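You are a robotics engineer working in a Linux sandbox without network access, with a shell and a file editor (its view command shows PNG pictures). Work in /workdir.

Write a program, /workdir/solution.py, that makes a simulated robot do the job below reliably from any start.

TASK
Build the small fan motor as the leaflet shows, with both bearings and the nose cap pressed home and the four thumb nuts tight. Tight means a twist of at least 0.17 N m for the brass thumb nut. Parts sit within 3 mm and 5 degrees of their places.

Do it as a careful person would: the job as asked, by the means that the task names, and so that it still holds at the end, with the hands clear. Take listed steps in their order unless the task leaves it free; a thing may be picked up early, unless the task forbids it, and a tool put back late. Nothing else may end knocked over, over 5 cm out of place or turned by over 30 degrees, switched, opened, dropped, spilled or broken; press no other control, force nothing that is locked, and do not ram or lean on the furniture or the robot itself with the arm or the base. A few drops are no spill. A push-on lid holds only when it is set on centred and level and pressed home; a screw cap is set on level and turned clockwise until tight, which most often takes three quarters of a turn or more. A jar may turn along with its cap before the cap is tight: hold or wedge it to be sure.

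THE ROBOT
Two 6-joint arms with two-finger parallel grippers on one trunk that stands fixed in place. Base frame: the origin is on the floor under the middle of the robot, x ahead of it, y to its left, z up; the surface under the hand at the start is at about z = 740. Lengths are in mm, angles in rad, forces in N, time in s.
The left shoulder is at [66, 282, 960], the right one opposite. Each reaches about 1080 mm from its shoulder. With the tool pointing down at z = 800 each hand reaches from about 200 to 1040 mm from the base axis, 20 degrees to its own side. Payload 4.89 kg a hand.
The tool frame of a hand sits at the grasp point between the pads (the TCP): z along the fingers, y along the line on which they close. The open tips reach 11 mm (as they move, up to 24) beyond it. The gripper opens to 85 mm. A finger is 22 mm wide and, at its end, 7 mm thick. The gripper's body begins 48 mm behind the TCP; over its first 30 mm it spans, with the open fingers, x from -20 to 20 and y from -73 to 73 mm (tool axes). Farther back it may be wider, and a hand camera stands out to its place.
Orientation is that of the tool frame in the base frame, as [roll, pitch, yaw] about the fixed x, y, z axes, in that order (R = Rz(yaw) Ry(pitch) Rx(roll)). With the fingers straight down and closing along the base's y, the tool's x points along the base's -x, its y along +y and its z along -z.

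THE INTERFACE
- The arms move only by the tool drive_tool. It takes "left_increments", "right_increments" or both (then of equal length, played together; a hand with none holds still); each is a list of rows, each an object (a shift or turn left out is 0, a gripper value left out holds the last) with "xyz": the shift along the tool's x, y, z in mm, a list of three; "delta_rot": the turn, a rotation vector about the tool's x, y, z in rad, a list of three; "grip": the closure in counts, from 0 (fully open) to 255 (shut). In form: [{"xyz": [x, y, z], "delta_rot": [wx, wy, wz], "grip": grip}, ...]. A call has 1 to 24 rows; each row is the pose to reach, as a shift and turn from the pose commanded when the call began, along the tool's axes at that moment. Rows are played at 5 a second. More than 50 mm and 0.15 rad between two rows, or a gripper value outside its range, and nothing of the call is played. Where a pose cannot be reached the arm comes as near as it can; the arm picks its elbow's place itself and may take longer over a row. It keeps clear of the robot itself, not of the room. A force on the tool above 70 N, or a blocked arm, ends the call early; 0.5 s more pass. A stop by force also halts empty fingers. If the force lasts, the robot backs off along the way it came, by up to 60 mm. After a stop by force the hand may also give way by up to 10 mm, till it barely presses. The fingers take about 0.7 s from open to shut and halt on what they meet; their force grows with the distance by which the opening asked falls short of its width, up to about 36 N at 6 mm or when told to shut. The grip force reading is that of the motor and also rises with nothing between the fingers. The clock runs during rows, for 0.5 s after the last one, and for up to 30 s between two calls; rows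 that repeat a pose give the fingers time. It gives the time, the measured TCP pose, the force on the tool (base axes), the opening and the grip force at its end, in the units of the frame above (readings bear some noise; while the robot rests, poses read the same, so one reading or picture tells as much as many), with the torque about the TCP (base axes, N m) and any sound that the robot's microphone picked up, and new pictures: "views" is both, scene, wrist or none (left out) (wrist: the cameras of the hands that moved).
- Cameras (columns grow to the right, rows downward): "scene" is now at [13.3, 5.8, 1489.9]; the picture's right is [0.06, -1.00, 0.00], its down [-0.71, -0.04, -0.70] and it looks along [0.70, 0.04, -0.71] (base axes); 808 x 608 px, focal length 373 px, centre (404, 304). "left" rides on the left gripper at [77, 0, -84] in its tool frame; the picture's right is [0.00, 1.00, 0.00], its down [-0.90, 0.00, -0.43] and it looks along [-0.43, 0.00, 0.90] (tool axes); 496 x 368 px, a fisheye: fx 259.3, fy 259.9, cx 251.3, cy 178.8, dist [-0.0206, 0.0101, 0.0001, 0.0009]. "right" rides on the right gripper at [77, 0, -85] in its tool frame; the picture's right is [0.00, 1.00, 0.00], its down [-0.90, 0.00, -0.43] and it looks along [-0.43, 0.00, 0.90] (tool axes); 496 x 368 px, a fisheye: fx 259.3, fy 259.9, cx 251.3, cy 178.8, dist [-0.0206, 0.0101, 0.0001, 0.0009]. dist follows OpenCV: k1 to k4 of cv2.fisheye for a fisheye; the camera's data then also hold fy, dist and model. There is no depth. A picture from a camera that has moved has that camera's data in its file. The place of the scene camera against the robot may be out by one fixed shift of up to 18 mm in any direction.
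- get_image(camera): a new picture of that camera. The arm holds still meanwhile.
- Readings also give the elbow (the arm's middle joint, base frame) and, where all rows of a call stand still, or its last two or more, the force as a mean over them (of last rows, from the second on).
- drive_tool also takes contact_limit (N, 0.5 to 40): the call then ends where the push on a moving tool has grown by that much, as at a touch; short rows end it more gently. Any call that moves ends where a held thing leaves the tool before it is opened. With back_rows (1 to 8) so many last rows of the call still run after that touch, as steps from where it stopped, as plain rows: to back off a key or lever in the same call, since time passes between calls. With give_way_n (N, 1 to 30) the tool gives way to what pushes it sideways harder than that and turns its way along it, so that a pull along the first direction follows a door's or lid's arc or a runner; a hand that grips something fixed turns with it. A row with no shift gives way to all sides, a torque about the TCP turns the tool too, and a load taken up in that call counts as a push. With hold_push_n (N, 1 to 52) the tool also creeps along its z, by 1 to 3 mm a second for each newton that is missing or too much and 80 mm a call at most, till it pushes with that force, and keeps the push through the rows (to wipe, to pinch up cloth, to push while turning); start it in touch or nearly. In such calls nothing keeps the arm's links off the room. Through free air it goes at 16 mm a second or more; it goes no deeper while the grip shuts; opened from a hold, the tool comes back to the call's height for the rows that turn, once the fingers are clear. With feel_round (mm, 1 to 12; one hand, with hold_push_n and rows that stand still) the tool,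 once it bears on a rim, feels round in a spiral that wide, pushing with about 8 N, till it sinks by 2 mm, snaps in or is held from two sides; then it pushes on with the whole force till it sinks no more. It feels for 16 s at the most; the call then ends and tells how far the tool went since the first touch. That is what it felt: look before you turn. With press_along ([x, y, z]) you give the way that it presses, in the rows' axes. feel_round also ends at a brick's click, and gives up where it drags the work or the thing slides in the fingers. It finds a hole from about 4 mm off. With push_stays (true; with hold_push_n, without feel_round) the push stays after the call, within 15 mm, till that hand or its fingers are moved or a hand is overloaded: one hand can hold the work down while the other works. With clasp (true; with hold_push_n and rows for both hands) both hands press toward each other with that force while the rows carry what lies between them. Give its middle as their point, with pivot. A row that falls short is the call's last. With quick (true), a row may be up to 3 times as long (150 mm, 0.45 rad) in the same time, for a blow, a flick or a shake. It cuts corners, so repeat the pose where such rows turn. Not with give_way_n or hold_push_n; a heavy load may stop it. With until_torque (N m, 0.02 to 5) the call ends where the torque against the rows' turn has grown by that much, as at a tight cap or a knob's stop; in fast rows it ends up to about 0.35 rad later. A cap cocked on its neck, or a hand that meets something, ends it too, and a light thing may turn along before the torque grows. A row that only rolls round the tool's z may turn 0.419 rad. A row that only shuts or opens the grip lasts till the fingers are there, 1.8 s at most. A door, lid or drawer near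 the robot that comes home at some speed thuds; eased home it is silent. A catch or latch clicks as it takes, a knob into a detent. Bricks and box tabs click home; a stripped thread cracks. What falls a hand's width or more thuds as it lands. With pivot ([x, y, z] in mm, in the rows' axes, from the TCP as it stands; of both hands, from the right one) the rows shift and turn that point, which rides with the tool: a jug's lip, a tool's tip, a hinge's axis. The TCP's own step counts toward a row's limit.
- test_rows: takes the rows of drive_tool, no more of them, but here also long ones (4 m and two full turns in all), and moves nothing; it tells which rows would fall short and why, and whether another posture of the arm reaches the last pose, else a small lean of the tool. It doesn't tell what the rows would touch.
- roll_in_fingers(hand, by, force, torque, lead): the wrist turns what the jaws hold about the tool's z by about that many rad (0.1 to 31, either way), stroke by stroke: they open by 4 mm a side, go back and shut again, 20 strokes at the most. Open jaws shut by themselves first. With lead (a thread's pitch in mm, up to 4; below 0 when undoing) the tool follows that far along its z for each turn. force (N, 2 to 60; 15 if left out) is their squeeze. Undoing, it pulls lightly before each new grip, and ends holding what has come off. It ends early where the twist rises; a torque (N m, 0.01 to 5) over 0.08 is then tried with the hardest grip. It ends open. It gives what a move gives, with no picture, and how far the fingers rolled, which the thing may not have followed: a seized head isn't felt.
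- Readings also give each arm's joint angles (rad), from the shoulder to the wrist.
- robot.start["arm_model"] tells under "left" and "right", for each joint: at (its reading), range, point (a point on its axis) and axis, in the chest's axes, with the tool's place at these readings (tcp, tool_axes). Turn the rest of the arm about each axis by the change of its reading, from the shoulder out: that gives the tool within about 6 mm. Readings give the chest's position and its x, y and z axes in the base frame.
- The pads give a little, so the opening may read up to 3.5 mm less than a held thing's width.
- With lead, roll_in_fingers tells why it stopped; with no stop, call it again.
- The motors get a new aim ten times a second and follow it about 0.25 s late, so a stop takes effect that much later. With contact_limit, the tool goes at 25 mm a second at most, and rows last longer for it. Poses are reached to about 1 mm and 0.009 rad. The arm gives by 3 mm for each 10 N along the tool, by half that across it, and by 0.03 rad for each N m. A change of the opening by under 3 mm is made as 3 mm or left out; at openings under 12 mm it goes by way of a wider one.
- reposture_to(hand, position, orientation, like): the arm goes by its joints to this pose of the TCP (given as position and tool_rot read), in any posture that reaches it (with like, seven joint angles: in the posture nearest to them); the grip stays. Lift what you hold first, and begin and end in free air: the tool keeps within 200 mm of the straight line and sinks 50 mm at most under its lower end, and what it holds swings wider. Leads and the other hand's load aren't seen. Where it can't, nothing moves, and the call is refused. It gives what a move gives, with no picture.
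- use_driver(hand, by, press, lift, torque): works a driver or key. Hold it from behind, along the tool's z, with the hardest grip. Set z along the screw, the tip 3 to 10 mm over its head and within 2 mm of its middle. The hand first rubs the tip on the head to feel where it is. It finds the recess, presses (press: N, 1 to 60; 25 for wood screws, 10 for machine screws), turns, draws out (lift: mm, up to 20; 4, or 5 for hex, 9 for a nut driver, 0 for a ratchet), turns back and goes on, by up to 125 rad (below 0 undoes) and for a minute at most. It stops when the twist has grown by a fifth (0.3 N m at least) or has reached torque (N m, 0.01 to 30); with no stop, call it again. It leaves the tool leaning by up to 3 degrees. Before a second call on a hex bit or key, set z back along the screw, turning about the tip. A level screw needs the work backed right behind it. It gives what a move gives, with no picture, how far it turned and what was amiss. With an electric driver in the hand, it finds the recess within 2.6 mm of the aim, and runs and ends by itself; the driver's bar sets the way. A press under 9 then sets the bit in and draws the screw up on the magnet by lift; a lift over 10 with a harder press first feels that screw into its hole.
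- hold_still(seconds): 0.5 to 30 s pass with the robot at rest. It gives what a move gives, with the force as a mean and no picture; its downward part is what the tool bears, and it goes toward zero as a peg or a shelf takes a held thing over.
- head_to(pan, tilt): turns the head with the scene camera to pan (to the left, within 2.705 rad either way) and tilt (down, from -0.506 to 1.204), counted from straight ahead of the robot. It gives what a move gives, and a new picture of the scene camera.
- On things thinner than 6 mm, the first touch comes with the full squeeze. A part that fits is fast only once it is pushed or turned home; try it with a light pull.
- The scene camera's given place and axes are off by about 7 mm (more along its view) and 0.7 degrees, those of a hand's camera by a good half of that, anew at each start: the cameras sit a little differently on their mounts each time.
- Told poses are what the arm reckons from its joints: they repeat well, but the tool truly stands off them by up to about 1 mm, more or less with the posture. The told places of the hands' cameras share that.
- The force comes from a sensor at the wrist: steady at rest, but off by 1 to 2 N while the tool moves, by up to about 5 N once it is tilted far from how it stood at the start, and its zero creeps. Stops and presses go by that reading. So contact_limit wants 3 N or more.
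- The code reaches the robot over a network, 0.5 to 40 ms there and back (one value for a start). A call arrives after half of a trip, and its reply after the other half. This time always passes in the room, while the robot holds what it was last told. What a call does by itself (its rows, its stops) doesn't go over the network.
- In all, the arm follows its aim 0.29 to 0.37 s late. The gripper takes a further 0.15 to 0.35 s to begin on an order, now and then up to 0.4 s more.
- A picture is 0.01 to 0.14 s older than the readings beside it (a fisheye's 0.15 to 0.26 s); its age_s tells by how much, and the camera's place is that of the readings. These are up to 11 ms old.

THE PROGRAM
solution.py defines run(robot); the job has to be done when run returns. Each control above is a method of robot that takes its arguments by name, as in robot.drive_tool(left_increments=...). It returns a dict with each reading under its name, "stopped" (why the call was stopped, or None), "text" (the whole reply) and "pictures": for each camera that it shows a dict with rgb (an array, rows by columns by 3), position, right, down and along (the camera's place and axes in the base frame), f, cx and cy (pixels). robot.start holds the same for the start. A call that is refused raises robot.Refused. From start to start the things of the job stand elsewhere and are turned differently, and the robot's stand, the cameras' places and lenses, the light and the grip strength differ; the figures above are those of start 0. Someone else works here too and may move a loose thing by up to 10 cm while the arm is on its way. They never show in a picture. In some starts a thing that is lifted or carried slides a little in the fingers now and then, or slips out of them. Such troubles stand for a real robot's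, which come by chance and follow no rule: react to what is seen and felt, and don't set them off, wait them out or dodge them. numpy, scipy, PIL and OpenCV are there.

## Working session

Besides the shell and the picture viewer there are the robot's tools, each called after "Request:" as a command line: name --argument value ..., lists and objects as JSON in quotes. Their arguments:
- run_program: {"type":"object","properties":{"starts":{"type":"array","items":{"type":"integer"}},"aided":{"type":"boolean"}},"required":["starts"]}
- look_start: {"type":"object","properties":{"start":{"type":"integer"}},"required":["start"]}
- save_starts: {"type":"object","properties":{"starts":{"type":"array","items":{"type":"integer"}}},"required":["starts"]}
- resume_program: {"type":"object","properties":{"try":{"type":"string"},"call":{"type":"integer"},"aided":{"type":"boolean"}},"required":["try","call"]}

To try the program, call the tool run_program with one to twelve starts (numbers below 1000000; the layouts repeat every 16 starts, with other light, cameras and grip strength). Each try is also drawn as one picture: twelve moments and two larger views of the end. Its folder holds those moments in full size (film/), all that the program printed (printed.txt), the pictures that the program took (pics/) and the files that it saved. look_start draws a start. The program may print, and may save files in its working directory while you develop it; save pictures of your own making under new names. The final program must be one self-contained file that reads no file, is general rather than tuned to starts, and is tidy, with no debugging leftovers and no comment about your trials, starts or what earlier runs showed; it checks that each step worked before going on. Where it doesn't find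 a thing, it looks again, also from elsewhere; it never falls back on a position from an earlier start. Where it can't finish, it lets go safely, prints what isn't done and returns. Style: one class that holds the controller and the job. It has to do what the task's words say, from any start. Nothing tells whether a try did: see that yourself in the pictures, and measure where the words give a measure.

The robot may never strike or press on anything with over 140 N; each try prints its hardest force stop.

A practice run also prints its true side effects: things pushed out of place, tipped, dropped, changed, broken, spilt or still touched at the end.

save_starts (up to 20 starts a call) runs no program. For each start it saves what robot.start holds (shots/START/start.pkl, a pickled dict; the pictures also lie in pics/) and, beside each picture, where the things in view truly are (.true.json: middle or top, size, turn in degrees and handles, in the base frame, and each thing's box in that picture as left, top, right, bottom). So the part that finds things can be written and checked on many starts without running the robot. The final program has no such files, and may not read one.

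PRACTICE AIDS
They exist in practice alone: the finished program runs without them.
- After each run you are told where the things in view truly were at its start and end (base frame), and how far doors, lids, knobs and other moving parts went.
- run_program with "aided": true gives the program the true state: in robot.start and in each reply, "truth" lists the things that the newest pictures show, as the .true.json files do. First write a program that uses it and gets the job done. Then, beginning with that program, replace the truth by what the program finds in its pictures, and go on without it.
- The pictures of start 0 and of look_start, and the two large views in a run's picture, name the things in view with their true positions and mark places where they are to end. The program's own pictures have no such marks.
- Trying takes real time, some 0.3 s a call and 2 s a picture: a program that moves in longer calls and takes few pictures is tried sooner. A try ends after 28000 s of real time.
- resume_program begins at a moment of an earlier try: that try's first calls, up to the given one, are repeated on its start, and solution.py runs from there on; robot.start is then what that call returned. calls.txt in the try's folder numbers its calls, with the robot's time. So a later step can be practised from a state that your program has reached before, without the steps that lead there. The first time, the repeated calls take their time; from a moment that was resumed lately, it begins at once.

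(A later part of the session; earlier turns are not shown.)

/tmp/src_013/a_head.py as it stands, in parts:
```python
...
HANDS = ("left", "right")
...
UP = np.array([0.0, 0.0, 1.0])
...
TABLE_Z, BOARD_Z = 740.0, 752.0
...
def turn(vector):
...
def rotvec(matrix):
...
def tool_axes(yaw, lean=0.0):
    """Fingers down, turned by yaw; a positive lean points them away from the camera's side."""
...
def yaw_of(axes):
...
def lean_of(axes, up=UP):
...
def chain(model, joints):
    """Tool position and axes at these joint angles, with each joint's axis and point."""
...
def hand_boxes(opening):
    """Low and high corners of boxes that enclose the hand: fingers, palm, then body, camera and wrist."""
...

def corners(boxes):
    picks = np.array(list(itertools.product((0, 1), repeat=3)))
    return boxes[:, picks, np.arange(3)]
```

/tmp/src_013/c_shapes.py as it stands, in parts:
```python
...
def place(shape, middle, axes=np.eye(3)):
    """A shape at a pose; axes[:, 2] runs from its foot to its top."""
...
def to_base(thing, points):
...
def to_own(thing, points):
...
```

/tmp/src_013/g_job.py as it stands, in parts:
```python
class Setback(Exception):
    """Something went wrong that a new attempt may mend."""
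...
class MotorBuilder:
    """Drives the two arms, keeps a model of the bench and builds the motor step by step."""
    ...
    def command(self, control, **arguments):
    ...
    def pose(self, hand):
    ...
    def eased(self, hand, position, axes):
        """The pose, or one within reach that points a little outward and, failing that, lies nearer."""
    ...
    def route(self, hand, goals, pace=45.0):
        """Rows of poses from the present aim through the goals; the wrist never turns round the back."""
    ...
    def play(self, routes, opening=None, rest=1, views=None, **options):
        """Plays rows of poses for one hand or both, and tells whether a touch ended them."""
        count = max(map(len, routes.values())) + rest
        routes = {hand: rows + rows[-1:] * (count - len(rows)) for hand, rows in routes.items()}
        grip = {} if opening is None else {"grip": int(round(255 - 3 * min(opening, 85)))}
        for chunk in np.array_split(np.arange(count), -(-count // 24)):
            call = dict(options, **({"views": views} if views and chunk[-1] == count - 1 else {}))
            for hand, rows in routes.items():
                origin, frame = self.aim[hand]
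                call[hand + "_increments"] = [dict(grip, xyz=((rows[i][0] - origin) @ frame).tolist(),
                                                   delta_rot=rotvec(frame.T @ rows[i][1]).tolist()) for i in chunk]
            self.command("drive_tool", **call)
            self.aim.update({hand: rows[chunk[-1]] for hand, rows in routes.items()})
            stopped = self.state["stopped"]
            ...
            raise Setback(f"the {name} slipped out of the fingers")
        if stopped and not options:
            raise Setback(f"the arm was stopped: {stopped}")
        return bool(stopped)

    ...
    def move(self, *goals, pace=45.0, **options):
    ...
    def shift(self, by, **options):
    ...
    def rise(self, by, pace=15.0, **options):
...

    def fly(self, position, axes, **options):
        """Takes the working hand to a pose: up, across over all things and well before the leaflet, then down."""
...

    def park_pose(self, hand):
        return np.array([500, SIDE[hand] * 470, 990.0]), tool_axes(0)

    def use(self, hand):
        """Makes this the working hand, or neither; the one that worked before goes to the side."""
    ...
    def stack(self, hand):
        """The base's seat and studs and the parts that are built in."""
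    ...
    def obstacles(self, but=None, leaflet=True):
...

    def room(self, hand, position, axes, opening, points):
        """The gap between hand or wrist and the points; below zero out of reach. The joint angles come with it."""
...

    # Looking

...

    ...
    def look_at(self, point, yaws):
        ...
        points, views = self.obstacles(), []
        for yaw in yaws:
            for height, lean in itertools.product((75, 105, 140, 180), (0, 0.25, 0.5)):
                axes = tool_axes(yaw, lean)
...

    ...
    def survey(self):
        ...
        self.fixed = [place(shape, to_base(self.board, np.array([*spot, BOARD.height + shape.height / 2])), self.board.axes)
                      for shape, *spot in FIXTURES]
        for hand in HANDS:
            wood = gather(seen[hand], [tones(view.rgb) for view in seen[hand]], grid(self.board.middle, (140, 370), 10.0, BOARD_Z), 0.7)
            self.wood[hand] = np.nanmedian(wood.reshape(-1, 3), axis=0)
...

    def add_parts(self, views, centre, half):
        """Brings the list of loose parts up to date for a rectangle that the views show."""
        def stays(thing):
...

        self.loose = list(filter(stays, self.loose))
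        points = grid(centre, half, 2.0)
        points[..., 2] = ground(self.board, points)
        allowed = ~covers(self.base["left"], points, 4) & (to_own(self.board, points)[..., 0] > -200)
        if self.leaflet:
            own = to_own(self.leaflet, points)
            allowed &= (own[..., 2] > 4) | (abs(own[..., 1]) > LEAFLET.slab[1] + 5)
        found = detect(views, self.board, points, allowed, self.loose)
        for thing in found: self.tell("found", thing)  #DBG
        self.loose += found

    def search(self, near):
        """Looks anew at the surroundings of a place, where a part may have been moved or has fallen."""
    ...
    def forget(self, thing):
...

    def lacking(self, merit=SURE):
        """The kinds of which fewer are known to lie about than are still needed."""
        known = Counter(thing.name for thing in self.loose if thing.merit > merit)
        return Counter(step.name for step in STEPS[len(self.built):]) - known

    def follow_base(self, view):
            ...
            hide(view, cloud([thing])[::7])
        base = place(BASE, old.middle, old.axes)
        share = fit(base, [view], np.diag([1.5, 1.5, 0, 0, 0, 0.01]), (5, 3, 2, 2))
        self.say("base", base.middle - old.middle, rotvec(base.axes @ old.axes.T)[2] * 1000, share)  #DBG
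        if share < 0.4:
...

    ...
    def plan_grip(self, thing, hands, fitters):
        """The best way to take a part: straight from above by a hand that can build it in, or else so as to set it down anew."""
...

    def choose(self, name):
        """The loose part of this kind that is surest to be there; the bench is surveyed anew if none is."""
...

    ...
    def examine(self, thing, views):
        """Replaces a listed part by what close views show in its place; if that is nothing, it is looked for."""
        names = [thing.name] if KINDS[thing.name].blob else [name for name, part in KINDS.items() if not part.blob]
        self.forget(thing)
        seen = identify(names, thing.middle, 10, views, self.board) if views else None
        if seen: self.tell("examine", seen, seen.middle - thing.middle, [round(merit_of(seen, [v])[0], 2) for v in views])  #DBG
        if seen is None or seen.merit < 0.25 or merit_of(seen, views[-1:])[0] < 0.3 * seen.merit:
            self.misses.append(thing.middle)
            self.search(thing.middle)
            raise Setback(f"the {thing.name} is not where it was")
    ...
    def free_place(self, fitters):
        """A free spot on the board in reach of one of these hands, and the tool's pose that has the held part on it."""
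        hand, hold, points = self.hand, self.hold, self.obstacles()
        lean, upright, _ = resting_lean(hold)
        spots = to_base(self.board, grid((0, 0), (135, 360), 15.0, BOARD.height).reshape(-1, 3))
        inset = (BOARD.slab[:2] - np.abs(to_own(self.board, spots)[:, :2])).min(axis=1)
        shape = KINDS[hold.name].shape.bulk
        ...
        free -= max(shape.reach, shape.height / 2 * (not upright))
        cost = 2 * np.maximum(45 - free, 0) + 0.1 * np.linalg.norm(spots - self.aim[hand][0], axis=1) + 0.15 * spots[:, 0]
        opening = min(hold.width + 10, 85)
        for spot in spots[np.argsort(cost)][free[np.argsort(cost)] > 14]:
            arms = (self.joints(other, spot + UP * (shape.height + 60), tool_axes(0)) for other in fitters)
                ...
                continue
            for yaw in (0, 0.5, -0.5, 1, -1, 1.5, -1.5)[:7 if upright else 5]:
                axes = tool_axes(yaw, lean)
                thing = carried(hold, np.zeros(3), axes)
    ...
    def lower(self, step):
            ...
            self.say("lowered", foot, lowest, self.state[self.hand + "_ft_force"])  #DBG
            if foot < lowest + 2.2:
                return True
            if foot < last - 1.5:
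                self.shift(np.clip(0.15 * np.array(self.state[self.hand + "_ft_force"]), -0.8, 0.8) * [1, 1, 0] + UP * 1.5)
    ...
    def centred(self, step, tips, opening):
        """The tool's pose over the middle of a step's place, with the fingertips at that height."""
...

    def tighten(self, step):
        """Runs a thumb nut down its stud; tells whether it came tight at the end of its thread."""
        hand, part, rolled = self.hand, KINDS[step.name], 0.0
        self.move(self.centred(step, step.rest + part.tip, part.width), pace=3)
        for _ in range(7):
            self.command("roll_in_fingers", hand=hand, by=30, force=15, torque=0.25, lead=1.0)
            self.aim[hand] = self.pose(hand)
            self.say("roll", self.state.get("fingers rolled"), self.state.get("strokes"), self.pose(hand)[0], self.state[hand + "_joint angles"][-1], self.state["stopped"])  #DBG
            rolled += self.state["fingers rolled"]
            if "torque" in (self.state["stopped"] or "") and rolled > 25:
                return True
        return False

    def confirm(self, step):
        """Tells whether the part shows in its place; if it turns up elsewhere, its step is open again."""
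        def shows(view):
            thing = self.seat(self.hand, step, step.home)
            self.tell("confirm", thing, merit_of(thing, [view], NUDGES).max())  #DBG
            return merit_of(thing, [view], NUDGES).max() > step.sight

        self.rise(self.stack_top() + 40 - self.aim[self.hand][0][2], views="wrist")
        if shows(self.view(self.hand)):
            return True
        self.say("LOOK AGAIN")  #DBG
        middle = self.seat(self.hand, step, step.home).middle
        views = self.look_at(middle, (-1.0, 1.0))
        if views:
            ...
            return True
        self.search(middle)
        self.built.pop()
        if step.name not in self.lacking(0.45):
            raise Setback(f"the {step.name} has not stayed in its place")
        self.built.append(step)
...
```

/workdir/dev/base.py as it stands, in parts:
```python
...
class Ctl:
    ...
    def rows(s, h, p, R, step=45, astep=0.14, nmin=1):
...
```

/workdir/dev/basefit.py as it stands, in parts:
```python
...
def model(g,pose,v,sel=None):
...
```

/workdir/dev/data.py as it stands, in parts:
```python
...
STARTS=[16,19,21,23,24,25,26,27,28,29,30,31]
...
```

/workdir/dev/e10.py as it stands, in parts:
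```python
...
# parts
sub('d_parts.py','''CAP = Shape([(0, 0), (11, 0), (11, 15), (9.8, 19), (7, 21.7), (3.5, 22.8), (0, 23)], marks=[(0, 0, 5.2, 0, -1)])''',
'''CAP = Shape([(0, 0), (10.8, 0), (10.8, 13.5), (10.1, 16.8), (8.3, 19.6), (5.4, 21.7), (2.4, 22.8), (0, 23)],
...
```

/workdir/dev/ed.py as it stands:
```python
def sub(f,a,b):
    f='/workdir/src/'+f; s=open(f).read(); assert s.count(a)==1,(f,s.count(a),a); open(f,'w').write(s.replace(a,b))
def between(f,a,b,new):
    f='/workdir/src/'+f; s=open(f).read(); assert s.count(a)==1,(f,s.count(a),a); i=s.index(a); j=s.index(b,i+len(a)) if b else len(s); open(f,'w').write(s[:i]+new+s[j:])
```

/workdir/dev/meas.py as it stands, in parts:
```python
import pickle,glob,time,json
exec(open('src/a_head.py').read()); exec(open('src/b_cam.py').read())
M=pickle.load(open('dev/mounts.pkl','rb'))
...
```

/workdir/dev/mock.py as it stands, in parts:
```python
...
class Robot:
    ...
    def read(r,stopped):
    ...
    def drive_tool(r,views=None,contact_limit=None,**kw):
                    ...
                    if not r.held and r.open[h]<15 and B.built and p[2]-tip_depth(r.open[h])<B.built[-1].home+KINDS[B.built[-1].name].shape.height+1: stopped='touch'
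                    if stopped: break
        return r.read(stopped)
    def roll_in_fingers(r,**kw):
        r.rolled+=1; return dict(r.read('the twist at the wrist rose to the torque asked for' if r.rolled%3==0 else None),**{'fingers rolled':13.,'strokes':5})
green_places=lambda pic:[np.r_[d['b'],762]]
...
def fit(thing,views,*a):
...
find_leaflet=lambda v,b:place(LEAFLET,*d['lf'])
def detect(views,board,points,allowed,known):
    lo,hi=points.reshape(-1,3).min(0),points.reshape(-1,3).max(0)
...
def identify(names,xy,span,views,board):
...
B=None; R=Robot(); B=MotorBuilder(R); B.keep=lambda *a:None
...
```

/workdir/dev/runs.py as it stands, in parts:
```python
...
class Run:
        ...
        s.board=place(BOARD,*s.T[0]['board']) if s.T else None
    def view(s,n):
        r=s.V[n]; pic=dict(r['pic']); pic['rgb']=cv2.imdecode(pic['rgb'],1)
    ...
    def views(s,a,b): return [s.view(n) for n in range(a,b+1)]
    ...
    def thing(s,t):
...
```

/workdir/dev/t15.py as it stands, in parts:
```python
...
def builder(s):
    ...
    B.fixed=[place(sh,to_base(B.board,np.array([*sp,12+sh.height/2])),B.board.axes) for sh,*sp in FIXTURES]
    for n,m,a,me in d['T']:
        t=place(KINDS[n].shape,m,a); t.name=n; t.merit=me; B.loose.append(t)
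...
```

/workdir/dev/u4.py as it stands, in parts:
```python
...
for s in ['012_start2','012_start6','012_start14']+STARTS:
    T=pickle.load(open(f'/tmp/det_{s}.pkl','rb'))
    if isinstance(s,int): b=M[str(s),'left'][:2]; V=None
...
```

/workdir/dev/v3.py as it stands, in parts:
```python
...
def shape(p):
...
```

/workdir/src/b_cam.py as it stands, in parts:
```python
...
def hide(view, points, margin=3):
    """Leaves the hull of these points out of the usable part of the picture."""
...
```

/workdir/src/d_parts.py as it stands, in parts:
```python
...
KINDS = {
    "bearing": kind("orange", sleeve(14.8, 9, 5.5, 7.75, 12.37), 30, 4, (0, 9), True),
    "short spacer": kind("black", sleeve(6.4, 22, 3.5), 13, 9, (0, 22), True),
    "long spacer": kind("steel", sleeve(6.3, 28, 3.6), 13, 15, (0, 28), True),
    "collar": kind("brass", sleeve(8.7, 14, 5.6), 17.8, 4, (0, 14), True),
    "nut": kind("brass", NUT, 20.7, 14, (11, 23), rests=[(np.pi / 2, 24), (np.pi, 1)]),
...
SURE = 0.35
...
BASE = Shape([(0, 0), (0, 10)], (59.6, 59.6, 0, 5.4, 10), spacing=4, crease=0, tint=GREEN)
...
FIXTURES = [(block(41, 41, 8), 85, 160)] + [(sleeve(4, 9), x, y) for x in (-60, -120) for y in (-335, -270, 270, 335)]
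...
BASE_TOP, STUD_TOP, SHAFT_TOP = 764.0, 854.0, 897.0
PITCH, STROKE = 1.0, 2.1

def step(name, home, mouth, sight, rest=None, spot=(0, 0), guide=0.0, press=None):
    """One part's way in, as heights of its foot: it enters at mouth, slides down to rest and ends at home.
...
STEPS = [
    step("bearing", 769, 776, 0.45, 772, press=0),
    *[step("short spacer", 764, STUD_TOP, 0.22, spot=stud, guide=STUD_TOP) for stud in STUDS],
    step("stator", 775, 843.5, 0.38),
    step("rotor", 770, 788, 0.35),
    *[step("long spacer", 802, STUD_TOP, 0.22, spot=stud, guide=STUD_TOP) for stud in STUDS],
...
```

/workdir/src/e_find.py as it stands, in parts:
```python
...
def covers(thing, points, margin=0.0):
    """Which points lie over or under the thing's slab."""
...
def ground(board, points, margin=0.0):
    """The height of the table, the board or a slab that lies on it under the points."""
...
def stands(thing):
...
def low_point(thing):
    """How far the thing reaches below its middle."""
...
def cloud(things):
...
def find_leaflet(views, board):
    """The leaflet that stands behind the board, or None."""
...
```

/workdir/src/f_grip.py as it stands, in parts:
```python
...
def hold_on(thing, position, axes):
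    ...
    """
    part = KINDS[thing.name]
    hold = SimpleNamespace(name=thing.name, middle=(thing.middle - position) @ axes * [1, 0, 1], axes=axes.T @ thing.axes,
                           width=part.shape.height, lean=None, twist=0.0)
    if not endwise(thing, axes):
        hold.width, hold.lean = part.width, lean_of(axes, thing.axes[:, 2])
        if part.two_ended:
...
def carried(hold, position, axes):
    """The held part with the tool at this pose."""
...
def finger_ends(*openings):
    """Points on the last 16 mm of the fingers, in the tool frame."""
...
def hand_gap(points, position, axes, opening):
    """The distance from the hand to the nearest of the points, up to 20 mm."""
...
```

```bash
cd /workdir/dev; cat > e11.py <<'E'
from ed import *
G='g_job.py'
# play
sub(G,'''        if stopped and not options:
            raise Setback(f"the arm was stopped: {stopped}")
''','''        if stopped and "left the tool" in stopped:
            reached = np.argmin([np.linalg.norm(row[0] - self.aim[hand][0]) for row in routes[hand]])
            return self.play({hand: rows[reached:] for hand, rows in routes.items()}, opening, 0, views, **options)
        if stopped and not options:
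            raise Setback(f"the arm was stopped: {stopped}")
''')
between(G,'    def fly(','    def park_pose','''    def clear_heights(self, poses):
        """For each pose, the least height of the TCP at which wrist, hand and load are clear over all things."""
        def cells(points):
            return tuple(np.clip(points[:, :2] // 5 + [0, 200], 0, 399).astype(int).T)

        points, tops = self.obstacles(leaflet=False), np.full((400, 400), BOARD_Z + 20)
        np.maximum.at(tops, cells(points), points[:, 2])
        tops = maximum_filter(tops, 11 if self.hold else 27)
        body = np.vstack([lattice(*box) for box in hand_boxes(self.hold.width if self.hold else 85)]
                         + [cloud([carried(self.hold, np.zeros(3), np.eye(3))]) for _ in range(bool(self.hold))])
        heights = []
        for position, axes in poses:
            wrist = self.wrist(self.hand, self.joints(self.hand, position, axes))[:, None] + lattice([-50] * 3, [50] * 3)
            points = np.vstack([position + body @ axes.T, *wrist])
            heights.append(position[2] + (tops[cells(points)] - points[:, 2]).max() + 12)
        return np.array(heights)

    def fly(self, position, axes, **options):
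        """Takes the working hand to a pose. It turns well before the leaflet, and carries slowly and low."""
        hand, (start, frame) = self.hand, self.aim[self.hand]
        front = [self.base[hand].middle[0] + 80, np.inf, np.inf]
        legs = [(np.minimum(start, front), frame), (np.minimum(position, front), axes), (position, axes)]
        poses = [self.eased(hand, *pose) for pose in [(start, frame)] + self.route(hand, legs, 24 if self.hold else 42)]
        needs = maximum_filter(self.clear_heights(poses), 3)
        needs[[0, -1]] = np.maximum(needs[[0, -1]], [start[2], position[2]])
        way = np.cumsum([0] + [np.linalg.norm((b - a)[:2]) for (a, _), (b, _) in itertools.pairwise(poses)])
        heights = np.maximum((needs - 3 * abs(way - way[:, None])).max(axis=1), min(start[2], position[2]))
        vias = [self.eased(hand, np.r_[point[:2], height], turned) for (point, turned), height in zip(poses, heights)]
        self.say("fly", heights.round()[::max(len(heights) // 6, 1)], len(heights)) if self.hold else None  #DBG
        self.move(*vias, (position, axes), pace=30 if self.hold else 48, **options)

''')
between(G,'    def room(','    # Looking','''    def wrist(self, hand, joints):
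        """Points along the middle of the arm's last links."""
        links = chain(self.model[hand], joints)[3] @ self.state["chest axes"] + self.state["chest position"]
        return np.array([(links[3] + 2 * links[4]) / 3, links[4], links[5]])

    def room(self, hand, position, axes, opening, points):
        """The gap between hand or wrist and the points; below zero out of reach. The joint angles come with it."""
        joints = self.joints(hand, position, axes)
        if joints is None:
            return -1.0, None
        wrist = np.vstack([self.wrist(hand, joints), position - 242 * axes[:, 2]])
        body = corners(hand_boxes(opening)[8:]).reshape(-1, 3) @ axes.T + position
        wrist_gap = min(np.linalg.norm(points - point, axis=1).min() for point in wrist)
        return min(hand_gap(points, position, axes, opening), wrist_gap - 65, wrist[:, 2].min() - BOARD_Z - 65,
                   body[:, 2].min() - BOARD_Z), joints

''')
sub('a_head.py','''def corners(boxes):''','''def lattice(low, high):
    return np.array(list(itertools.product(*np.linspace(low, high, 7).T)))


def corners(boxes):''')
# bench model
sub(G,'''                      for shape, *spot in FIXTURES]
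''','''                      for shape, *spot in FIXTURES]
        self.board.slabs = [self.fixed[0], self.base["left"]]
''')
sub(G,'''        self.loose = list(filter(stays, self.loose))
''','''        self.loose = [thing for thing in self.loose if thing.name in self.needed() and stays(thing)]
''')
sub(G,'''        allowed = ~covers(self.base["left"], points, 4) & (to_own(self.board, points)[..., 0] > -200)
''','''        allowed = to_own(self.board, points)[..., 0] > -205
''')
sub(G,'''        found = detect(views, self.board, points, allowed, self.loose)
''','''        found = detect(self.needed(), views, self.board, points, allowed, self.loose + self.stack("left"))
''')
sub(G,'''    def lacking(self, merit=SURE):
        """The kinds of which fewer are known to lie about than are still needed."""
        known = Counter(thing.name for thing in self.loose if thing.merit > merit)
        return Counter(step.name for step in STEPS[len(self.built):]) - known
''','''    def needed(self):
        return Counter(step.name for step in STEPS[len(self.built):])

    def lacking(self, merit=SURE):
        """The kinds of which fewer are known to lie about than are still needed."""
        return self.needed() - Counter(thing.name for thing in self.loose if thing.merit > merit)
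''')
sub(G,'''        base = place(BASE, old.middle, old.axes)
        share = fit(base, [view], np.diag([1.5, 1.5, 0, 0, 0, 0.01]), (5, 3, 2, 2))
''','''        base, far = (place(BASE, old.middle, old.axes) for _ in range(2))
        share = fit(base, [view], np.diag([1.5, 1.5, 0, 0, 0, 0.01]), (5, 3, 2, 2))
        far_share = fit(far, [view], np.diag([8, 8, 0, 0, 0, 0.1]), (24, 16, 12, 8, 4, 2, 2))
        if far_share > share + 0.06:
            self.say("FAR BASE", share, far_share)  #DBG
            base, share = far, far_share
''')
sub(G,'''        names = [thing.name] if KINDS[thing.name].blob else [name for name, part in KINDS.items() if not part.blob]
        self.forget(thing)
        seen = identify(names, thing.middle, 10, views, self.board) if views else None
''','''        part = KINDS[thing.name]
        names = [thing.name] if part.blob else [name for name in self.needed() if not KINDS[name].blob]
        self.forget(thing)
        seen = identify(names, to_base(thing, UP * part.heart), 10, views, self.board) if views else None
''')
sub(G,'''        self.search(middle)
        self.built.pop()
''','''        self.built.pop()
        self.search(middle)
''')
# lowering
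sub(G,'''            if foot < lowest + 2.2:
                return True
''','''            if foot < lowest + 2.2:
                return foot > (step.rest if step.press is None else step.home) - 3
''')
between(G,'    def tighten(','    def confirm(','''    def tighten(self, step):
        """Runs a thumb nut down its stud; tells whether it came tight at the end of its thread.

        The nut is held high up, and the strokes keep to the sector in which the knuckles pass clear of the shaft.
        """
        hand, part, rolled, tight = self.hand, KINDS[step.name], 0.0, False
        x, y, _ = self.base[hand].axes @ [*step.spot, 0]
        thread = (step.rest - step.home) / PITCH * 2 * np.pi
        for _ in range(int(1.5 * thread / STROKE)):
            foot = step.rest - min(rolled, thread) / (2 * np.pi) * PITCH
            position, _ = self.centred(step, foot + part.shape.height - 5.5, part.width)
            self.move((position, tool_axes(np.arctan(y / x) + STROKE / 2)), rest=0)
            self.command("roll_in_fingers", hand=hand, by=STROKE, force=15, torque=0.25, lead=PITCH)
            self.aim[hand] = self.pose(hand)
            self.say("roll", self.state.get("fingers rolled"), self.state.get("strokes"), self.pose(hand)[0] - position, yaw_of(self.aim[hand][1]), self.state[hand + "_opening"], self.state["stopped"])  #DBG
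            rolled += self.state["fingers rolled"]
            stopped = self.state["stopped"] or ""
            tight = "torque" in stopped and rolled > 0.9 * thread
            if tight or "nothing" in stopped:
                break
            if self.state[hand + "_opening"] < part.width + 5:
                self.shift(0, opening=part.width + 8, rest=2)
        self.shift(0, opening=part.width + 8, rest=2)
        return tight

''')
# putting down
sub(G,'''        cost = 2 * np.maximum(45 - free, 0) + 0.1 * np.linalg.norm(spots - self.aim[hand][0], axis=1) + 0.15 * spots[:, 0]
        opening = min(hold.width + 10, 85)
''','''        cost = (2 * np.maximum(45 - free, 0) + 0.1 * np.linalg.norm(spots - self.aim[hand][0], axis=1)
                + 0.15 * abs(to_own(self.board, spots)[:, 0] + 80) + 0.5 * np.maximum(70 - inset, 0))
        opening = min(hold.width + 10, 85)
        yaws = [0, 0.5, -0.5, 1, -1, 1.5, -1.5]
        if not (upright or KINDS[hold.name].two_ended):
            yaws = [yaw for yaw in yaws + [2, -2] if (tool_axes(yaw, lean) @ hold.axes)[0, 2] < 0.1]
''')
sub(G,'''            for yaw in (0, 0.5, -0.5, 1, -1, 1.5, -1.5)[:7 if upright else 5]:
''','''            for yaw in yaws:
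''')
sub(G,'''        """A free spot on the board in reach of one of these hands, and the tool's pose that has the held part on it."""
''','''        """A free spot on the board in reach of one of these hands, and the tool's pose that has the held part on it.

        A part that is laid down does not point away from the robot, for so it could not be raised.
        """
''')
E
python3 e11.py; cd ..; python3 build.py; cd dev; sed -i 's/def detect(views,board/def detect(kinds,views,board/; s/r.rolled%3==0/r.rolled%18==0/; s/:13.,/:2.1,/' mock.py; timeout 500 python3 mock.py 16 0; tail -3 /tmp/log.txt; grep -m12 "fly" /tmp/log.txt
```

```text
1657 lines
Not done: the stator does not go in; still to be built in: stator, rotor, long spacer, long spacer, long spacer, long spacer, plate, bearing, nut, nut, nut, nut, collar, fan, cap
t 1076.2000000001076
c0 v0 t1067 r30 hold stator [0. 0. 0.] 0.00 0.50
c0 v0 t1069 r30 STOP touch [725.1  194.43 773.75] (0 0 0) 80
c0 v0 t1069 r30 down stator [725.1 194.4 768.4] tilt 0 m 0.00  [ 0.    0.   -2.13]
c0 v0 t102 r6 fly [813. 813. 813. 828. 918. 899. 893.] 19
c0 v0 t144 r8 fly [817. 817. 843. 876. 876. 899. 899. 899. 899.] 17
c0 v0 t179 r12 fly [817. 819. 842. 914. 923. 899.] 18
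c0 v0 t217 r13 fly [817. 817. 817. 818. 890. 899. 899.] 13
c0 v0 t252 r14 fly [817. 817. 817. 923. 923. 899. 899.] 20
c0 v0 t291 r15 fly [808. 808. 822. 890. 890. 890. 890.] 13
c0 v0 t308 r15 fly [890. 890.] 2
c0 v0 t319 r16 fly [890. 890. 890. 911. 911. 911. 911. 864. 841. 808. 808.] 11
c0 v0 t349 r16 fly [808. 841. 864. 911. 911. 911. 911. 890. 890. 890. 890.] 11
c0 v0 t365 r16 fly [890. 890.] 2
c0 v0 t376 r17 fly [890. 890. 890. 911. 911. 911. 911. 864. 841. 808. 808.] 11
c0 v0 t406 r17 fly [808. 841. 864. 911. 911. 911. 911. 890. 890. 890. 890.] 11
```

```bash
cd /workdir/dev; python3 - <<'E'
s=open('mock.py').read()
s=s.replace("""                    if stopped: break
""","""                    if r.held and np.abs(p[:2]-d['b']).max()<50:
                        gone=STEPS[len(B.built)].rest-to_base(carried(r.held[2],p,a),np.zeros(3))[2]
                        if gone>0: stopped='touch'; r.pose[h][0]=p+UP*gone
                    if stopped: break
""")
open('mock.py','w').write(s)
E
timeout 500 python3 mock.py 16 0; tail -2 /tmp/log.txt; grep -c SETB /tmp/log.txt; grep -E "put down|down " /tmp/log.txt | cut -c1-120; grep roll /tmp/log.txt | head -3
```

```text
The motor is built.
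t 1108.600000000115
c0 v0 t1101 r57 press 38 -1.33 (0 0 0)
c0 v0 t1102 r57 confirm cap [810.   30.3 898.5] tilt 0 m 0.00  0.70
0
c0 v0 t393 r20 put down [695.18 -30.58 752.  ] 0 -0.00 True
c0 v0 t403 r20 down long spacer [695.2 -30.6 763.9] tilt 0 m 0.00  [ 0.    0.   -2.13]
c0 v0 t583 r28 put down [725.09 224.43 752.  ] 0 -0.36 True
c0 v0 t589 r28 down bearing [725.1 224.4 754.4] tilt 0 m 0.00  [-0.    0.   -2.13]
c0 v0 t698 r35 put down [ 725.23 -165.57  752.  ] 0 -0.00 True
c0 v0 t703 r35 down nut [ 725.2 -165.6  761.9] tilt 0 m 0.00  [ 0.    0.   -2.13]
c0 v0 t785 r41 put down [725.2  -90.57 752.  ] 0 0.26 True
c0 v0 t793 r41 down nut [725.2 -90.6 761.9] tilt 0 m 0.00  [ 0.    0.   -2.13]
c0 v0 t857 r46 put down [ 725.23 -180.57  752.  ] 1.50 0.52 False
c0 v0 t868 r46 down nut [ 725.2 -180.6  760. ] tilt 90 m 0.00  [-0.   -0.   -2.13]
c0 v0 t900 r48 put down [ 725.23 -165.57  752.  ] -1 -1.05 True
c0 v0 t910 r48 down nut [ 725.2 -165.6  761.9] tilt 0 m 0.00  [ 0.    0.   -2.13]
c0 v0 t1052 r56 put down [ 725.23 -180.57  752.  ] -1.50 -1.05 True
c0 v0 t1065 r56 down cap [ 725.2 -180.6  763.8] tilt 15 m 0.00  [-0.   -0.   -2.13]
c0 v0 t667 r34 roll 2.10 5 [0. 0. 0.] 1.84 30.67 None
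c0 v0 t667 r34 roll 2.10 5 [0. 0. 0.] 1.84 30.67 None
c0 v0 t668 r34 roll 2.10 5 [0. 0. 0.] 1.84 30.67 None
```

```bash
cd /workdir/dev; cat > v4.py <<'E'
from runs import *
# follow_base: narrow and wide fits on recorded line-up views, also from wrong priors
rng=np.random.default_rng(0); out=[]
for run in sys.argv[1:]:
    r=Run(run)
    for t in r.T:
        if t['tag']!='carried': continue
        v=r.view(t['n']); old=r.base(t,v.hand)
        if np.linalg.norm((v.pose[0]-old.middle)[:2])>70 or v.pose[0][2]<860: continue
        B=MotorBuilder.__new__(MotorBuilder); B.base={v.hand:old}; B.built=STEPS[:t['built']]
        for th in B.stack(v.hand)[5:]+[r.thing(t)]: hide(v,cloud([th])[::7])
        def both(m,a):
            base,far=(place(BASE,m,a) for _ in range(2))
            s=fit(base,[v],np.diag([1.5,1.5,0,0,0,0.01]),(5,3,2,2)); f=fit(far,[v],np.diag([8,8,0,0,0,0.1]),(24,16,12,8,4,2,2))
            return (far,f,s,1) if f>s+0.06 else (base,s,f,0)
        b,s,o,w=both(old.middle,old.axes)
        if w: print(run,t['n'],t['name'],'FAR',b.middle-old.middle,round(s,2),round(o,2))
        for k in range(2):
            d=rng.normal(size=3)*[5,5,0]; c,s2,o2,w2=both(b.middle+d,turn(UP*rng.normal()*0.04)@b.axes)
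            e=np.linalg.norm(c.middle-b.middle)+44*abs(rotvec(c.axes@b.axes.T)[2]); out.append((e,s,s2))
            if e>1.2: print('   ',t['n'],t['name'],'prior off',d,'err %.1f'%e,round(s,2),round(s2,2),round(o2,2))
out=np.array(out); print(len(out),(out[:,0]>1.2).mean())
E
python3 v4.py 013_start39 013_start44 013_start33
```

```text
    139 nut prior off [-0.38  1.01  0.  ] err 1.3 0.65 0.7 0.7
013_start39 151 nut FAR [ 6.32 -0.52  0.  ] 0.98 0.5
    180 cap prior off [-14.68   0.58  -0.  ] err 17.1 0.64 0.15 0.18
114 0.017543859649122806
```

```bash
cd /workdir/dev; python3 - <<'E'
from ed import *
sub('g_job.py','far_share > share + 0.06','far_share > share + 0.04')
s=open('t15.py').read()
s=s.replace("    for n,m,a,me in d['T']:","    B.board.slabs=[B.fixed[0],B.base['left']]\n    for n,m,a,me in d['T']:")
open('t15.py','w').write(s)
s=open('runs.py').read()
s=s.replace("    def view(s,n):","        if s.T: s.board.slabs=[place(FIXTURES[0][0],to_base(s.board,np.array([85,160,16.])),s.board.axes),s.base()]\n    def view(s,n):")
open('runs.py','w').write(s)
E
cat > v5.py <<'E'
from t15 import *
def cases(seed,count):
    rng=np.random.default_rng(seed)
    while count:
        s=STARTS[rng.integers(12)]; B=builder(s); B.loose=[t for t in B.loose if t.merit>0.45]
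        k=rng.choice([0,1,2,3,4,7,8,9,10,12,13,14,15,16,17,19]); st=STEPS[k]
        for done in STEPS[:k+1]:
            c=[t for t in B.loose if t.name==done.name]
            if c: B.forget(c[0])
        B.built=STEPS[:k]
        rot=[t for t in B.loose if t.name=='rotor']
        mode='rotor' if rot and rng.random()<0.5 else 'base'
        for _ in range(50):
            ax=turn(UP*rng.uniform(0,6.28))@(turn([0,np.pi/2,0]) if rng.random()<(0.1 if st.name=='bearing' else 0.75) else np.eye(3))
            p=rot[0].middle+rng.uniform(-55,55,3) if mode=='rotor' else B.base['left'].middle+rng.uniform(-95,95,3)
            t=place(KINDS[st.name].shape,p,ax); t.name=st.name; t.merit=.7
            g=ground(B.board,cloud([t])); t.middle[2]=ground(B.board,t.middle)+low_point(t)
            if g.max()>ground(B.board,t.middle): continue
            P=B.obstacles(); P=P[P[:,2]>ground(B.board,t.middle)+1]
            if cKDTree(P[:,:2]).query(cloud([t])[:,:2])[0].min()>1.5: break
        else: continue
        count-=1; B.loose.append(t); yield s,k,mode,B,t
if __name__=='__main__':
    res={}
    for s,k,mode,B,t in cases(int(sys.argv[1]),45):
        t0=time.time(); g=B.plan_grip(t,HANDS,HANDS)
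        if mode=='base' and ground(B.board,t.middle)>755: mode='onbase'
        res.setdefault(mode,[]).append(g is not None)
        if g is None:
            push=B.plan_push(t) if hasattr(B,'plan_push') else None
            print(s,k,t.name,mode,(t.middle-B.base['left'].middle).round(),t.axes[:,2].round(1),round(time.time()-t0,1),push and (push.hand,(push.end-push.start).round(),round(yaw_of(push.axes),1),round(lean_of(push.axes),1)),flush=True)
    print({k:(sum(v),len(v)) for k,v in res.items()})
E
(timeout 550 python3 v5.py 0 > /tmp/a.txt &  timeout 550 python3 v5.py 1 > /tmp/b.txt; wait); cat /tmp/a.txt /tmp/b.txt
```

```text
31 4 short spacer base [-30.  94.   1.] [ 0.7 -0.7  0. ] 18.6 None
{'base': (35, 36), 'onbase': (5, 5), 'rotor': (4, 4)}
25 10 long spacer base [ 85. -36.   1.] [ 1.  -0.3  0. ] 4.5 None
30 4 short spacer base [-74. -56.   1.] [-0.9  0.3  0. ] 9.5 None
29 0 bearing rotor [11. 82. -0.] [0. 0. 1.] 27.4 None
25 4 short spacer onbase [ 53. -42.  11.] [-1.  -0.3  0. ] 6.1 None
23 16 nut onbase [ 33. -56.  15.] [-0.7 -0.7  0. ] 18.4 None
30 10 long spacer onbase [-56.  12.  19.] [0. 0. 1.] 26.8 None
16 17 collar onbase [55. 33. 14.] [ 0.7 -0.7  0. ] 12.8 None
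{'base': (27, 29), 'onbase': (7, 11), 'rotor': (4, 5)}
```

```bash
cd /workdir/dev; cat > e12.py <<'E'
from ed import *
G='g_job.py'
sub(G,'''    def choose(self, name):''','''    def plan_push(self, thing):
        """A stroke of the shut fingers that pushes a part out to where there is more room, or None."""
        points, own = self.obstacles(but=thing), cloud([thing]) - thing.middle
        foot = thing.middle[2] - low_point(thing)
        walls, strokes = cKDTree(points[points[:, 2] > foot + 3, :2]), []
        for way in turn(UP * np.arange(24)[:, None] * np.pi / 12)[:, :, 0]:
            path = thing.middle + way * np.linspace(0, PUSH, 8)[:, None]
            gaps = walls.query((path[:, None] + own)[..., :2])[0].min(axis=1)
            level = ground(self.board, path).max() < foot + 3 and to_own(self.board, path[-1])[0] > -140
            if level and gaps.min() > min(gaps[0] - 0.5, 2):
                strokes.append((gaps[-1], way))
        leans, asides, yaws = (0, -0.3, 0.3, -0.6), (0, 5, -5), np.linspace(-2.25, 2.25, 13)
        for (_, way), lean, aside, yaw in itertools.product(sorted(strokes, key=lambda s: -s[0]), leans, asides, yaws):
            axes = tool_axes(yaw, lean)
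            tips = finger_ends(0) @ axes.T
            start = thing.middle + way * ((own @ way).min() - (tips @ way).max() - 3) + aside * np.cross(UP, way)
            start[2] = ground(self.board, start + tips, 2).max() + 2.5 - tips[:, 2].min()
            stops = [start, start + way * PUSH / 2, start + way * PUSH, start + UP * 40]
            if start[2] + tips[:, 2].min() < thing.middle[2] + 2 and all(hand_gap(points, p, axes, 0) > 2 for p in stops):
                for hand in HANDS:
                    if all(self.room(hand, stop, axes, 0, points)[0] > 2 for stop in stops):
                        return SimpleNamespace(hand=hand, axes=axes, start=start, end=stops[2])
        return None

    def push_clear(self, thing):
        """Pushes a part out of a corner in which it cannot be gripped, and looks where it has got to."""
        push = self.plan_push(thing)
        if push is None:
            return self.misses.append(thing.middle)
        self.say("PUSH", push.hand, push.start, push.end, yaw_of(push.axes), lean_of(push.axes))  #DBG
        self.use(push.hand)
        self.fly(push.start + UP * 40, push.axes, opening=0, rest=3)
        if not self.move((push.start, push.axes), pace=5, contact_limit=4):
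            self.move((push.end, push.axes), pace=4, contact_limit=4)
        self.rise(45)
        self.forget(thing)
        return self.search(push.end)

    def choose(self, name):''')
sub(G,'''                self.misses.append(thing.middle)
                raise Setback(f"there is no way to grip''','''                self.push_clear(thing)
                raise Setback(f"there is no way to grip''')
sub('d_parts.py','PITCH, STROKE = 1.0, 2.1','PITCH, STROKE, PUSH = 1.0, 2.1, 55.0')
E
python3 e12.py; cat > v6.py <<'E'
from v5 import *
want={0:[(31,4)],1:[(25,10),(30,4),(29,0),(25,4),(23,16),(30,10),(16,17)]}
for seed in want:
    for s,k,mode,B,t in cases(seed,45):
        if (s,k) in want[seed]:
            t0=time.time(); push=B.plan_push(t)
            print(s,k,t.name,mode,(t.middle-B.base['left'].middle).round(),t.axes[:,2].round(1),round(time.time()-t0,1),push and (push.hand,(push.end-push.start).round(),round(yaw_of(push.axes),1),round(lean_of(push.axes),1)),flush=True)
E
timeout 550 python3 v6.py
```

```text
31 4 short spacer base [-30.  94.   1.] [ 0.7 -0.7  0. ] 4.7 None
25 10 long spacer base [ 85. -36.   1.] [ 1.  -0.3  0. ] 0.9 ('right', array([28., 48.,  0.]), np.float64(-1.5), np.float64(-0.6))
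23 16 nut base [-90.  48.   5.] [-0.8  0.5  0. ] 0.8 ('left', array([-39.,  39.,   0.]), np.float64(1.9), np.float64(-0.6))
30 4 short spacer base [-74. -56.   1.] [-0.9  0.3  0. ] 1.5 None
29 0 bearing rotor [11. 82. -0.] [0. 0. 1.] 1.2 None
25 4 short spacer base [ 53. -42.  11.] [-1.  -0.3  0. ] 0.8 ('right', array([48., 28.,  0.]), np.float64(-1.1), np.float64(-0.3))
23 16 nut base [ 33. -56.  15.] [-0.7 -0.7  0. ] 1.2 ('right', array([55.,  0.,  0.]), np.float64(1.5), np.float64(0.3))
30 10 long spacer base [-56.  12.  19.] [0. 0. 1.] 10.8 ('left', array([-14.,  53.,   0.]), np.float64(-0.0), np.float64(0.3))
16 17 collar base [55. 33. 14.] [ 0.7 -0.7  0. ] 18.4 ('left', array([ 28., -48.,   0.]), np.float64(1.1), np.float64(-0.6))
```

```bash
cd /workdir; for r in runs/012* runs/013*; do echo $r $(grep -m1 "found stator" $r/log.txt | cut -c1-70 | sed 's/.*stator//') $(grep -m1 "found rotor" $r/log.txt | cut -c1-70| sed 's/.*rotor//'); done; head -12 runs/013_start32/calls.txt | cut -c1-200; cat runs/013_start45/printed.txt | tail -12 | cut -c1-300
```

```text
runs/012_start14 [804. 211.5 770.5] tilt 0 m 0.72 [true [ 0. [700.8 -9.4 815.3] tilt 0 m 0.59 [true [-0.8
runs/012_start2 [571.8 4. 770.5] tilt 0 m 0.69 [true [ 0.2
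runs/012_start6 [468.6 66.1 770.5] tilt 0 m 0.71 [true [-0.6 [711.9 207.4 815.3] tilt 0 m 0.59 [true [-0.9
runs/013_start32 [645.4 217.5 770.5] tilt 0 m 0.67 [true [825.7 155.1 815.3] tilt 0 m 0.59 [true [
runs/013_start33 [539.1 155.4 770.5] tilt 0 m 0.75 [true [702.3 144. 815.3] tilt 0 m 0.62 [true [
runs/013_start35 [517.5 2.1 770.5] tilt 0 m 0.69 [true [763.1 136.5 815.3] tilt 0 m 0.59 [true [
runs/013_start37 [603. 36.5 770.5] tilt 0 m 0.73 [true [ 813. -148. 815.3] tilt 0 m 0.58 [tru
runs/013_start39 [564.3 26.5 770.5] tilt 0 m 0.69 [true [713.3 111.3 815.3] tilt 0 m 0.64 [true [
runs/013_start40 [514.5 -43.1 770.5] tilt 0 m 0.70 [true [686.4 118.4 815.3] tilt 0 m 0.59 [true [
runs/013_start41 [715.3 119. 770.5] tilt 0 m 0.73 [true [652.1 -30.2 815.3] tilt 0 m 0.63 [true [
runs/013_start42 [ 545.4 -173.9 770.5] tilt 0 m 0.69 [tr [582. -68.3 815.3] tilt 0 m 0.62 [true [
runs/013_start43 [458.9 65.7 770.5] tilt 0 m 0.71 [true [643.2 165.9 815.3] tilt 0 m 0.59 [true [
runs/013_start44 [689.2 201.2 770.5] tilt 0 m 0.69 [true [847.1 216.3 815.3] tilt 0 m 0.59 [true [
runs/013_start45 [506.1 49.3 770.5] tilt 0 m 0.69 [true [689.3 103.2 815.3] tilt 0 m 0.53 [true [
runs/013_start47 [ 625.9 -170. 770.5] tilt 0 m 0.64 [tr [716.8 17.4 815.3] tilt 0 m 0.57 [true [
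1 2.5 s drive_tool
2 5.8 s drive_tool
3 7.7 s drive_tool
4 12.1 s drive_tool
5 14.8 s drive_tool
6 17.5 s drive_tool
7 20.2 s drive_tool
8 22.9 s drive_tool
9 27.3 s drive_tool
10 30.8 s drive_tool
11 32.7 s drive_tool
12 37.2 s drive_tool
Not done: a bearing is in but not checked, for the arm was stopped: stopped in row 5 (left hand): the held thing left the tool; the commanded pose is now the measured one
real 4348 s cpu 139 s
```

```bash
cd /workdir/dev; cat > u3.py <<'E'
# survey regression on recorded runs
from runs import *
NEED={n:sum(s.name==n for s in STEPS) for n in KINDS}
def report(tag,T,t0):
    s=''
    for n in KINDS:
        m=sorted([round(float(t.merit),2) for t in T if t.name==n],reverse=True)
        s+=f" {n[:5]}:{min(m[:NEED[n]]) if len(m)>=NEED[n] else 'MISSING'}"+(f"|{m[NEED[n]]}x{len(m)-NEED[n]}" if len(m)>NEED[n] else '')
    print(tag,round(time.time()-t0),s,flush=True)
def job(s):
    t0=time.time(); r=Run(s); V=r.views(15,38)
    B=MotorBuilder.__new__(MotorBuilder); B.base={h:r.base() for h in HANDS}; B.built=[]; B.loose=[]; B.board=r.board; B.tell=lambda *a:None
    B.leaflet=find_leaflet(V,r.board)
    B.add_parts(V,r.board.middle+[25,0,0],(230,530)); report(s,B.loose,t0)
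    pickle.dump([(t.name,t.middle,t.axes,t.merit) for t in B.loose],open(f'/tmp/det_{s}.pkl','wb'))
    for t in B.loose:
        if covers(r.base(),t.middle,30) or t.name=='cap' and not stands(t): print('   ',t.name,t.middle,t.axes[:,2],round(t.merit,2))
if __name__=='__main__':
    for s in sys.argv[1:]: job(s)
E
(python3 u3.py 012_start2 012_start6 012_start14 013_start32 013_start33 013_start35 013_start37 013_start39 > /tmp/a.txt 2>&1 & python3 u3.py 013_start40 013_start41 013_start42 013_start43 013_start44 013_start45 013_start47 > /tmp/b.txt 2>&1; wait); cat /tmp/a.txt /tmp/b.txt
```

```text
Traceback (most recent call last):
  File "/workdir/dev/u3.py", line 19, in <module>
    for s in sys.argv[1:]: job(s)
                           ~~~^^^
  File "/workdir/dev/u3.py", line 14, in job
    B.add_parts(V,r.board.middle+[25,0,0],(230,530)); report(s,B.loose,t0)
    ~~~~~~~~~~~^^^^^^^^^^^^^^^^^^^^^^^^^^^^^^^^^^^^^
  File "/workdir/src/g_job.py", line 297, in add_parts
    found = detect(self.needed(), views, self.board, points, allowed, self.loose + self.stack("left"))
  File "/workdir/src/e_find.py", line 218, in detect
    collect([name], cv2.GaussianBlur(heat, (0, 0), size / 2), 0.2, 25, 14, 0.36)
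    ~~~~~~~^^^^^^^^^^^^^^^^^^^^^^^^^^^^^^^^^^^^^^^^^^^^^^^^^^^^^^^^^^^^^^^^^^^^^
  File "/workdir/src/e_find.py", line 207, in collect
    guesses.append(identify(names, point, span, near, board))
                   ~~~~~~~~^^^^^^^^^^^^^^^^^^^^^^^^^^^^^^^^^
  File "/workdir/src/e_find.py", line 175, in identify
    things = [match(name, xy, span, views, board) for name in names]
              ~~~~~^^^^^^^^^^^^^^^^^^^^^^^^^^^^^^
  File "/workdir/src/e_find.py", line 141, in match
    for axes, leaning in attitudes(name, board, xy):
                         ~~~~~~~~~^^^^^^^^^^^^^^^^^
  File "/workdir/src/e_find.py", line 105, in attitudes
    found += [(turn(np.cross(UP, way) * tilt) @ turn(UP * spin), True) for tilt in tilts for spin in spins]
    ^^^^^
UnboundLocalError: cannot access local variable 'found' where it is not associated with a value
Traceback (most recent call last):
  File "/workdir/dev/u3.py", line 19, in <module>
    for s in sys.argv[1:]: job(s)
                           ~~~^^^
  File "/workdir/dev/u3.py", line 14, in job
    B.add_parts(V,r.board.middle+[25,0,0],(230,530)); report(s,B.loose,t0)
    ~~~~~~~~~~~^^^^^^^^^^^^^^^^^^^^^^^^^^^^^^^^^^^^^
  File "/workdir/src/g_job.py", line 297, in add_parts
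    found = detect(self.needed(), views, self.board, points, allowed, self.loose + self.stack("left"))
  File "/workdir/src/e_find.py", line 218, in detect
    collect([name], cv2.GaussianBlur(heat, (0, 0), size / 2), 0.2, 25, 14, 0.36)
    ~~~~~~~^^^^^^^^^^^^^^^^^^^^^^^^^^^^^^^^^^^^^^^^^^^^^^^^^^^^^^^^^^^^^^^^^^^^^
  File "/workdir/src/e_find.py", line 207, in collect
    guesses.append(identify(names, point, span, near, board))
                   ~~~~~~~~^^^^^^^^^^^^^^^^^^^^^^^^^^^^^^^^^
  File "/workdir/src/e_find.py", line 175, in identify
    things = [match(name, xy, span, views, board) for name in names]
              ~~~~~^^^^^^^^^^^^^^^^^^^^^^^^^^^^^^
  File "/workdir/src/e_find.py", line 141, in match
    for axes, leaning in attitudes(name, board, xy):
                         ~~~~~~~~~^^^^^^^^^^^^^^^^^
  File "/workdir/src/e_find.py", line 105, in attitudes
    found += [(turn(np.cross(UP, way) * tilt) @ turn(UP * spin), True) for tilt in tilts for spin in spins]
    ^^^^^
UnboundLocalError: cannot access local variable 'found' where it is not associated with a value
```

```bash
cd /workdir/dev; cat u6.py; (python3 u7.py 013_start32 013_start37 > /tmp/a.txt 2>&1 & python3 u7.py 013_start40 013_start44 > /tmp/b.txt 2>&1; wait); cat /tmp/a.txt; echo; cat /tmp/b.txt
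```

```text
from runs import *
def seat(base,step,foot):
    sh=KINDS[step.name].shape; m=base.middle+base.axes@[*step.spot,0]; t=place(sh,[*m[:2],foot+sh.height/2],base.axes); t.name=step.name; return t
shifts=np.vstack([grid((0,0),(1,1),1.0,z).reshape(-1,3) for z in (-1,0,1)])
ims=[]
for run in sys.argv[1:]:
    r=Run(run); C=[t for t in r.T if t['tag']=='confirm']; row=[]
    for i,t in enumerate(C):
        v=r.view(t['n']); base=r.base(t,v.hand); st=STEPS[t['built']-1]
        pos=merit_of(seat(base,st,st.home),[v],shifts).max()
        high=[merit_of(seat(base,st,st.home+h),[v],shifts).max() for h in (3,6,12)]
        neg=[]
        for u in C[max(i-2,0):i]:
            w=r.view(u['n']); neg.append(merit_of(seat(r.base(u,w.hand),st,st.home),[w],shifts).max())
        print(run,st.name,'pos %.2f'%pos,'high',np.array(high),'neg',np.array(neg))
        row.append(draw(seat(base,st,st.home),v,None,180))
    if len(row)==20: ims+= [np.hstack(row[:7]),np.hstack(row[7:14]),np.hstack(row[14:]+row[-1:])]
cv2.imwrite('../m0.png',np.vstack(ims))
('bearing', False) 10 rms [0.21 0.21 0.01] max [0.38 0.4  0.01] merit 0.58
('bearing', True) 20 rms [1.62 2.05 0.06] max [3.59 4.41 0.17] merit 0.57
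('cap', False) 25 rms [1.07 0.79 0.06] max [2.93 2.76 0.2 ] merit 0.25
('cap', True) 50 rms [3.51 3.15 0.17] max [9.27 6.28 0.69] merit 0.2
('collar', False) 4 rms [0.3  0.24 0.01] max [0.44 0.41 0.02] merit 0.28
('collar', True) 8 rms [2.7  2.93 0.09] max [5.79 5.64 0.18] merit 0.28
('fan', False) 4 rms [0.39 0.29 0.01] max [0.72 0.4  0.01] merit 0.1
('fan', True) 8 rms [2.37 2.25 0.05] max [4.73 3.82 0.12] merit 0.12
('long spacer', False) 20 rms [0.37 0.32 0.01] max [0.81 0.6  0.03] merit 0.15
('long spacer', True) 40 rms [2.46 3.67 0.09] max [ 5.31 10.4   0.3 ] merit 0.17
('nut', False) 28 rms [0.84 0.95 0.05] max [3.86 4.91 0.21] merit 0.18
('nut', True) 56 rms [2.54 3.23 0.11] max [6.24 6.96 0.3 ] merit 0.18
('plate', False) 4 rms [1.52 1.76 0.04] max [2.36 2.68 0.05] merit 0.24
('plate', True) 8 rms [2.35 2.22 0.18] max [3.85 3.32 0.31] merit 0.26
('rotor', False) 4 rms [1.01 0.4  0.02] max [1.25 0.63 0.03] merit 0.32
('rotor', True) 8 rms [1.51 2.92 0.04] max [2.21 6.08 0.08] merit 0.32
('short spacer', False) 21 rms [1.   0.62 0.11] max [4.13 2.63 0.5 ] merit 0.2
('short spacer', True) 42 rms [2.45 3.37 0.13] max [5.64 7.39 0.48] merit 0.19
('stator', False) 4 rms [0.33 0.34 0.  ] max [0.42 0.64 0.  ] merit 0.52
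('stator', True) 8 rms [0.56 0.61 0.  ] max [0.95 1.1  0.01] merit 0.5

('bearing', False) 10 rms [0.3  0.36 0.02] max [0.57 0.53 0.06] merit 0.61
('bearing', True) 20 rms [1.52 2.01 0.05] max [3.65 4.44 0.14] merit 0.6
('cap', False) 6 rms [0.45 0.92 0.01] max [0.61 1.13 0.02] merit 0.35
('cap', True) 12 rms [1.43 1.83 0.11] max [3.07 3.32 0.23] merit 0.37
('collar', False) 4 rms [0.21 0.27 0.01] max [0.31 0.48 0.01] merit 0.29
('collar', True) 8 rms [1.72 2.55 0.13] max [3.06 4.85 0.21] merit 0.29
('fan', False) 4 rms [0.12 0.33 0.01] max [0.21 0.51 0.01] merit 0.22
('fan', True) 8 rms [3.67 3.83 0.07] max [8.47 9.3  0.13] merit 0.21
('long spacer', False) 20 rms [0.48 0.21 0.01] max [0.78 0.8  0.02] merit 0.18
('long spacer', True) 40 rms [2.   2.99 0.11] max [4.86 7.39 0.44] merit 0.1
('nut', False) 18 rms [0.51 0.14 0.  ] max [0.79 0.27 0.01] merit 0.34
('nut', True) 36 rms [1.9  2.47 0.04] max [4.19 5.62 0.1 ] merit 0.32
('plate', False) 5 rms [0.52 0.14 0.01] max [0.83 0.24 0.01] merit 0.53
('plate', True) 10 rms [0.82 2.25 0.09] max [1.94 7.08 0.27] merit 0.45
('rotor', False) 4 rms [1.11 0.53 0.02] max [1.79 0.73 0.03] merit 0.47
('rotor', True) 8 rms [2.29 2.88 0.06] max [3.7  5.44 0.11] merit 0.43
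('short spacer', False) 26 rms [0.43 0.29 0.01] max [0.93 0.57 0.03] merit 0.24
('short spacer', True) 52 rms [2.38 3.5  0.12] max [ 5.91 11.66  0.47] merit 0.18
('stator', False) 4 rms [0.45 0.58 0.01] max [0.58 1.08 0.01] merit 0.53
('stator', True) 8 rms [0.74 0.82 0.01] max [1.55 1.87 0.01] merit 0.52
```

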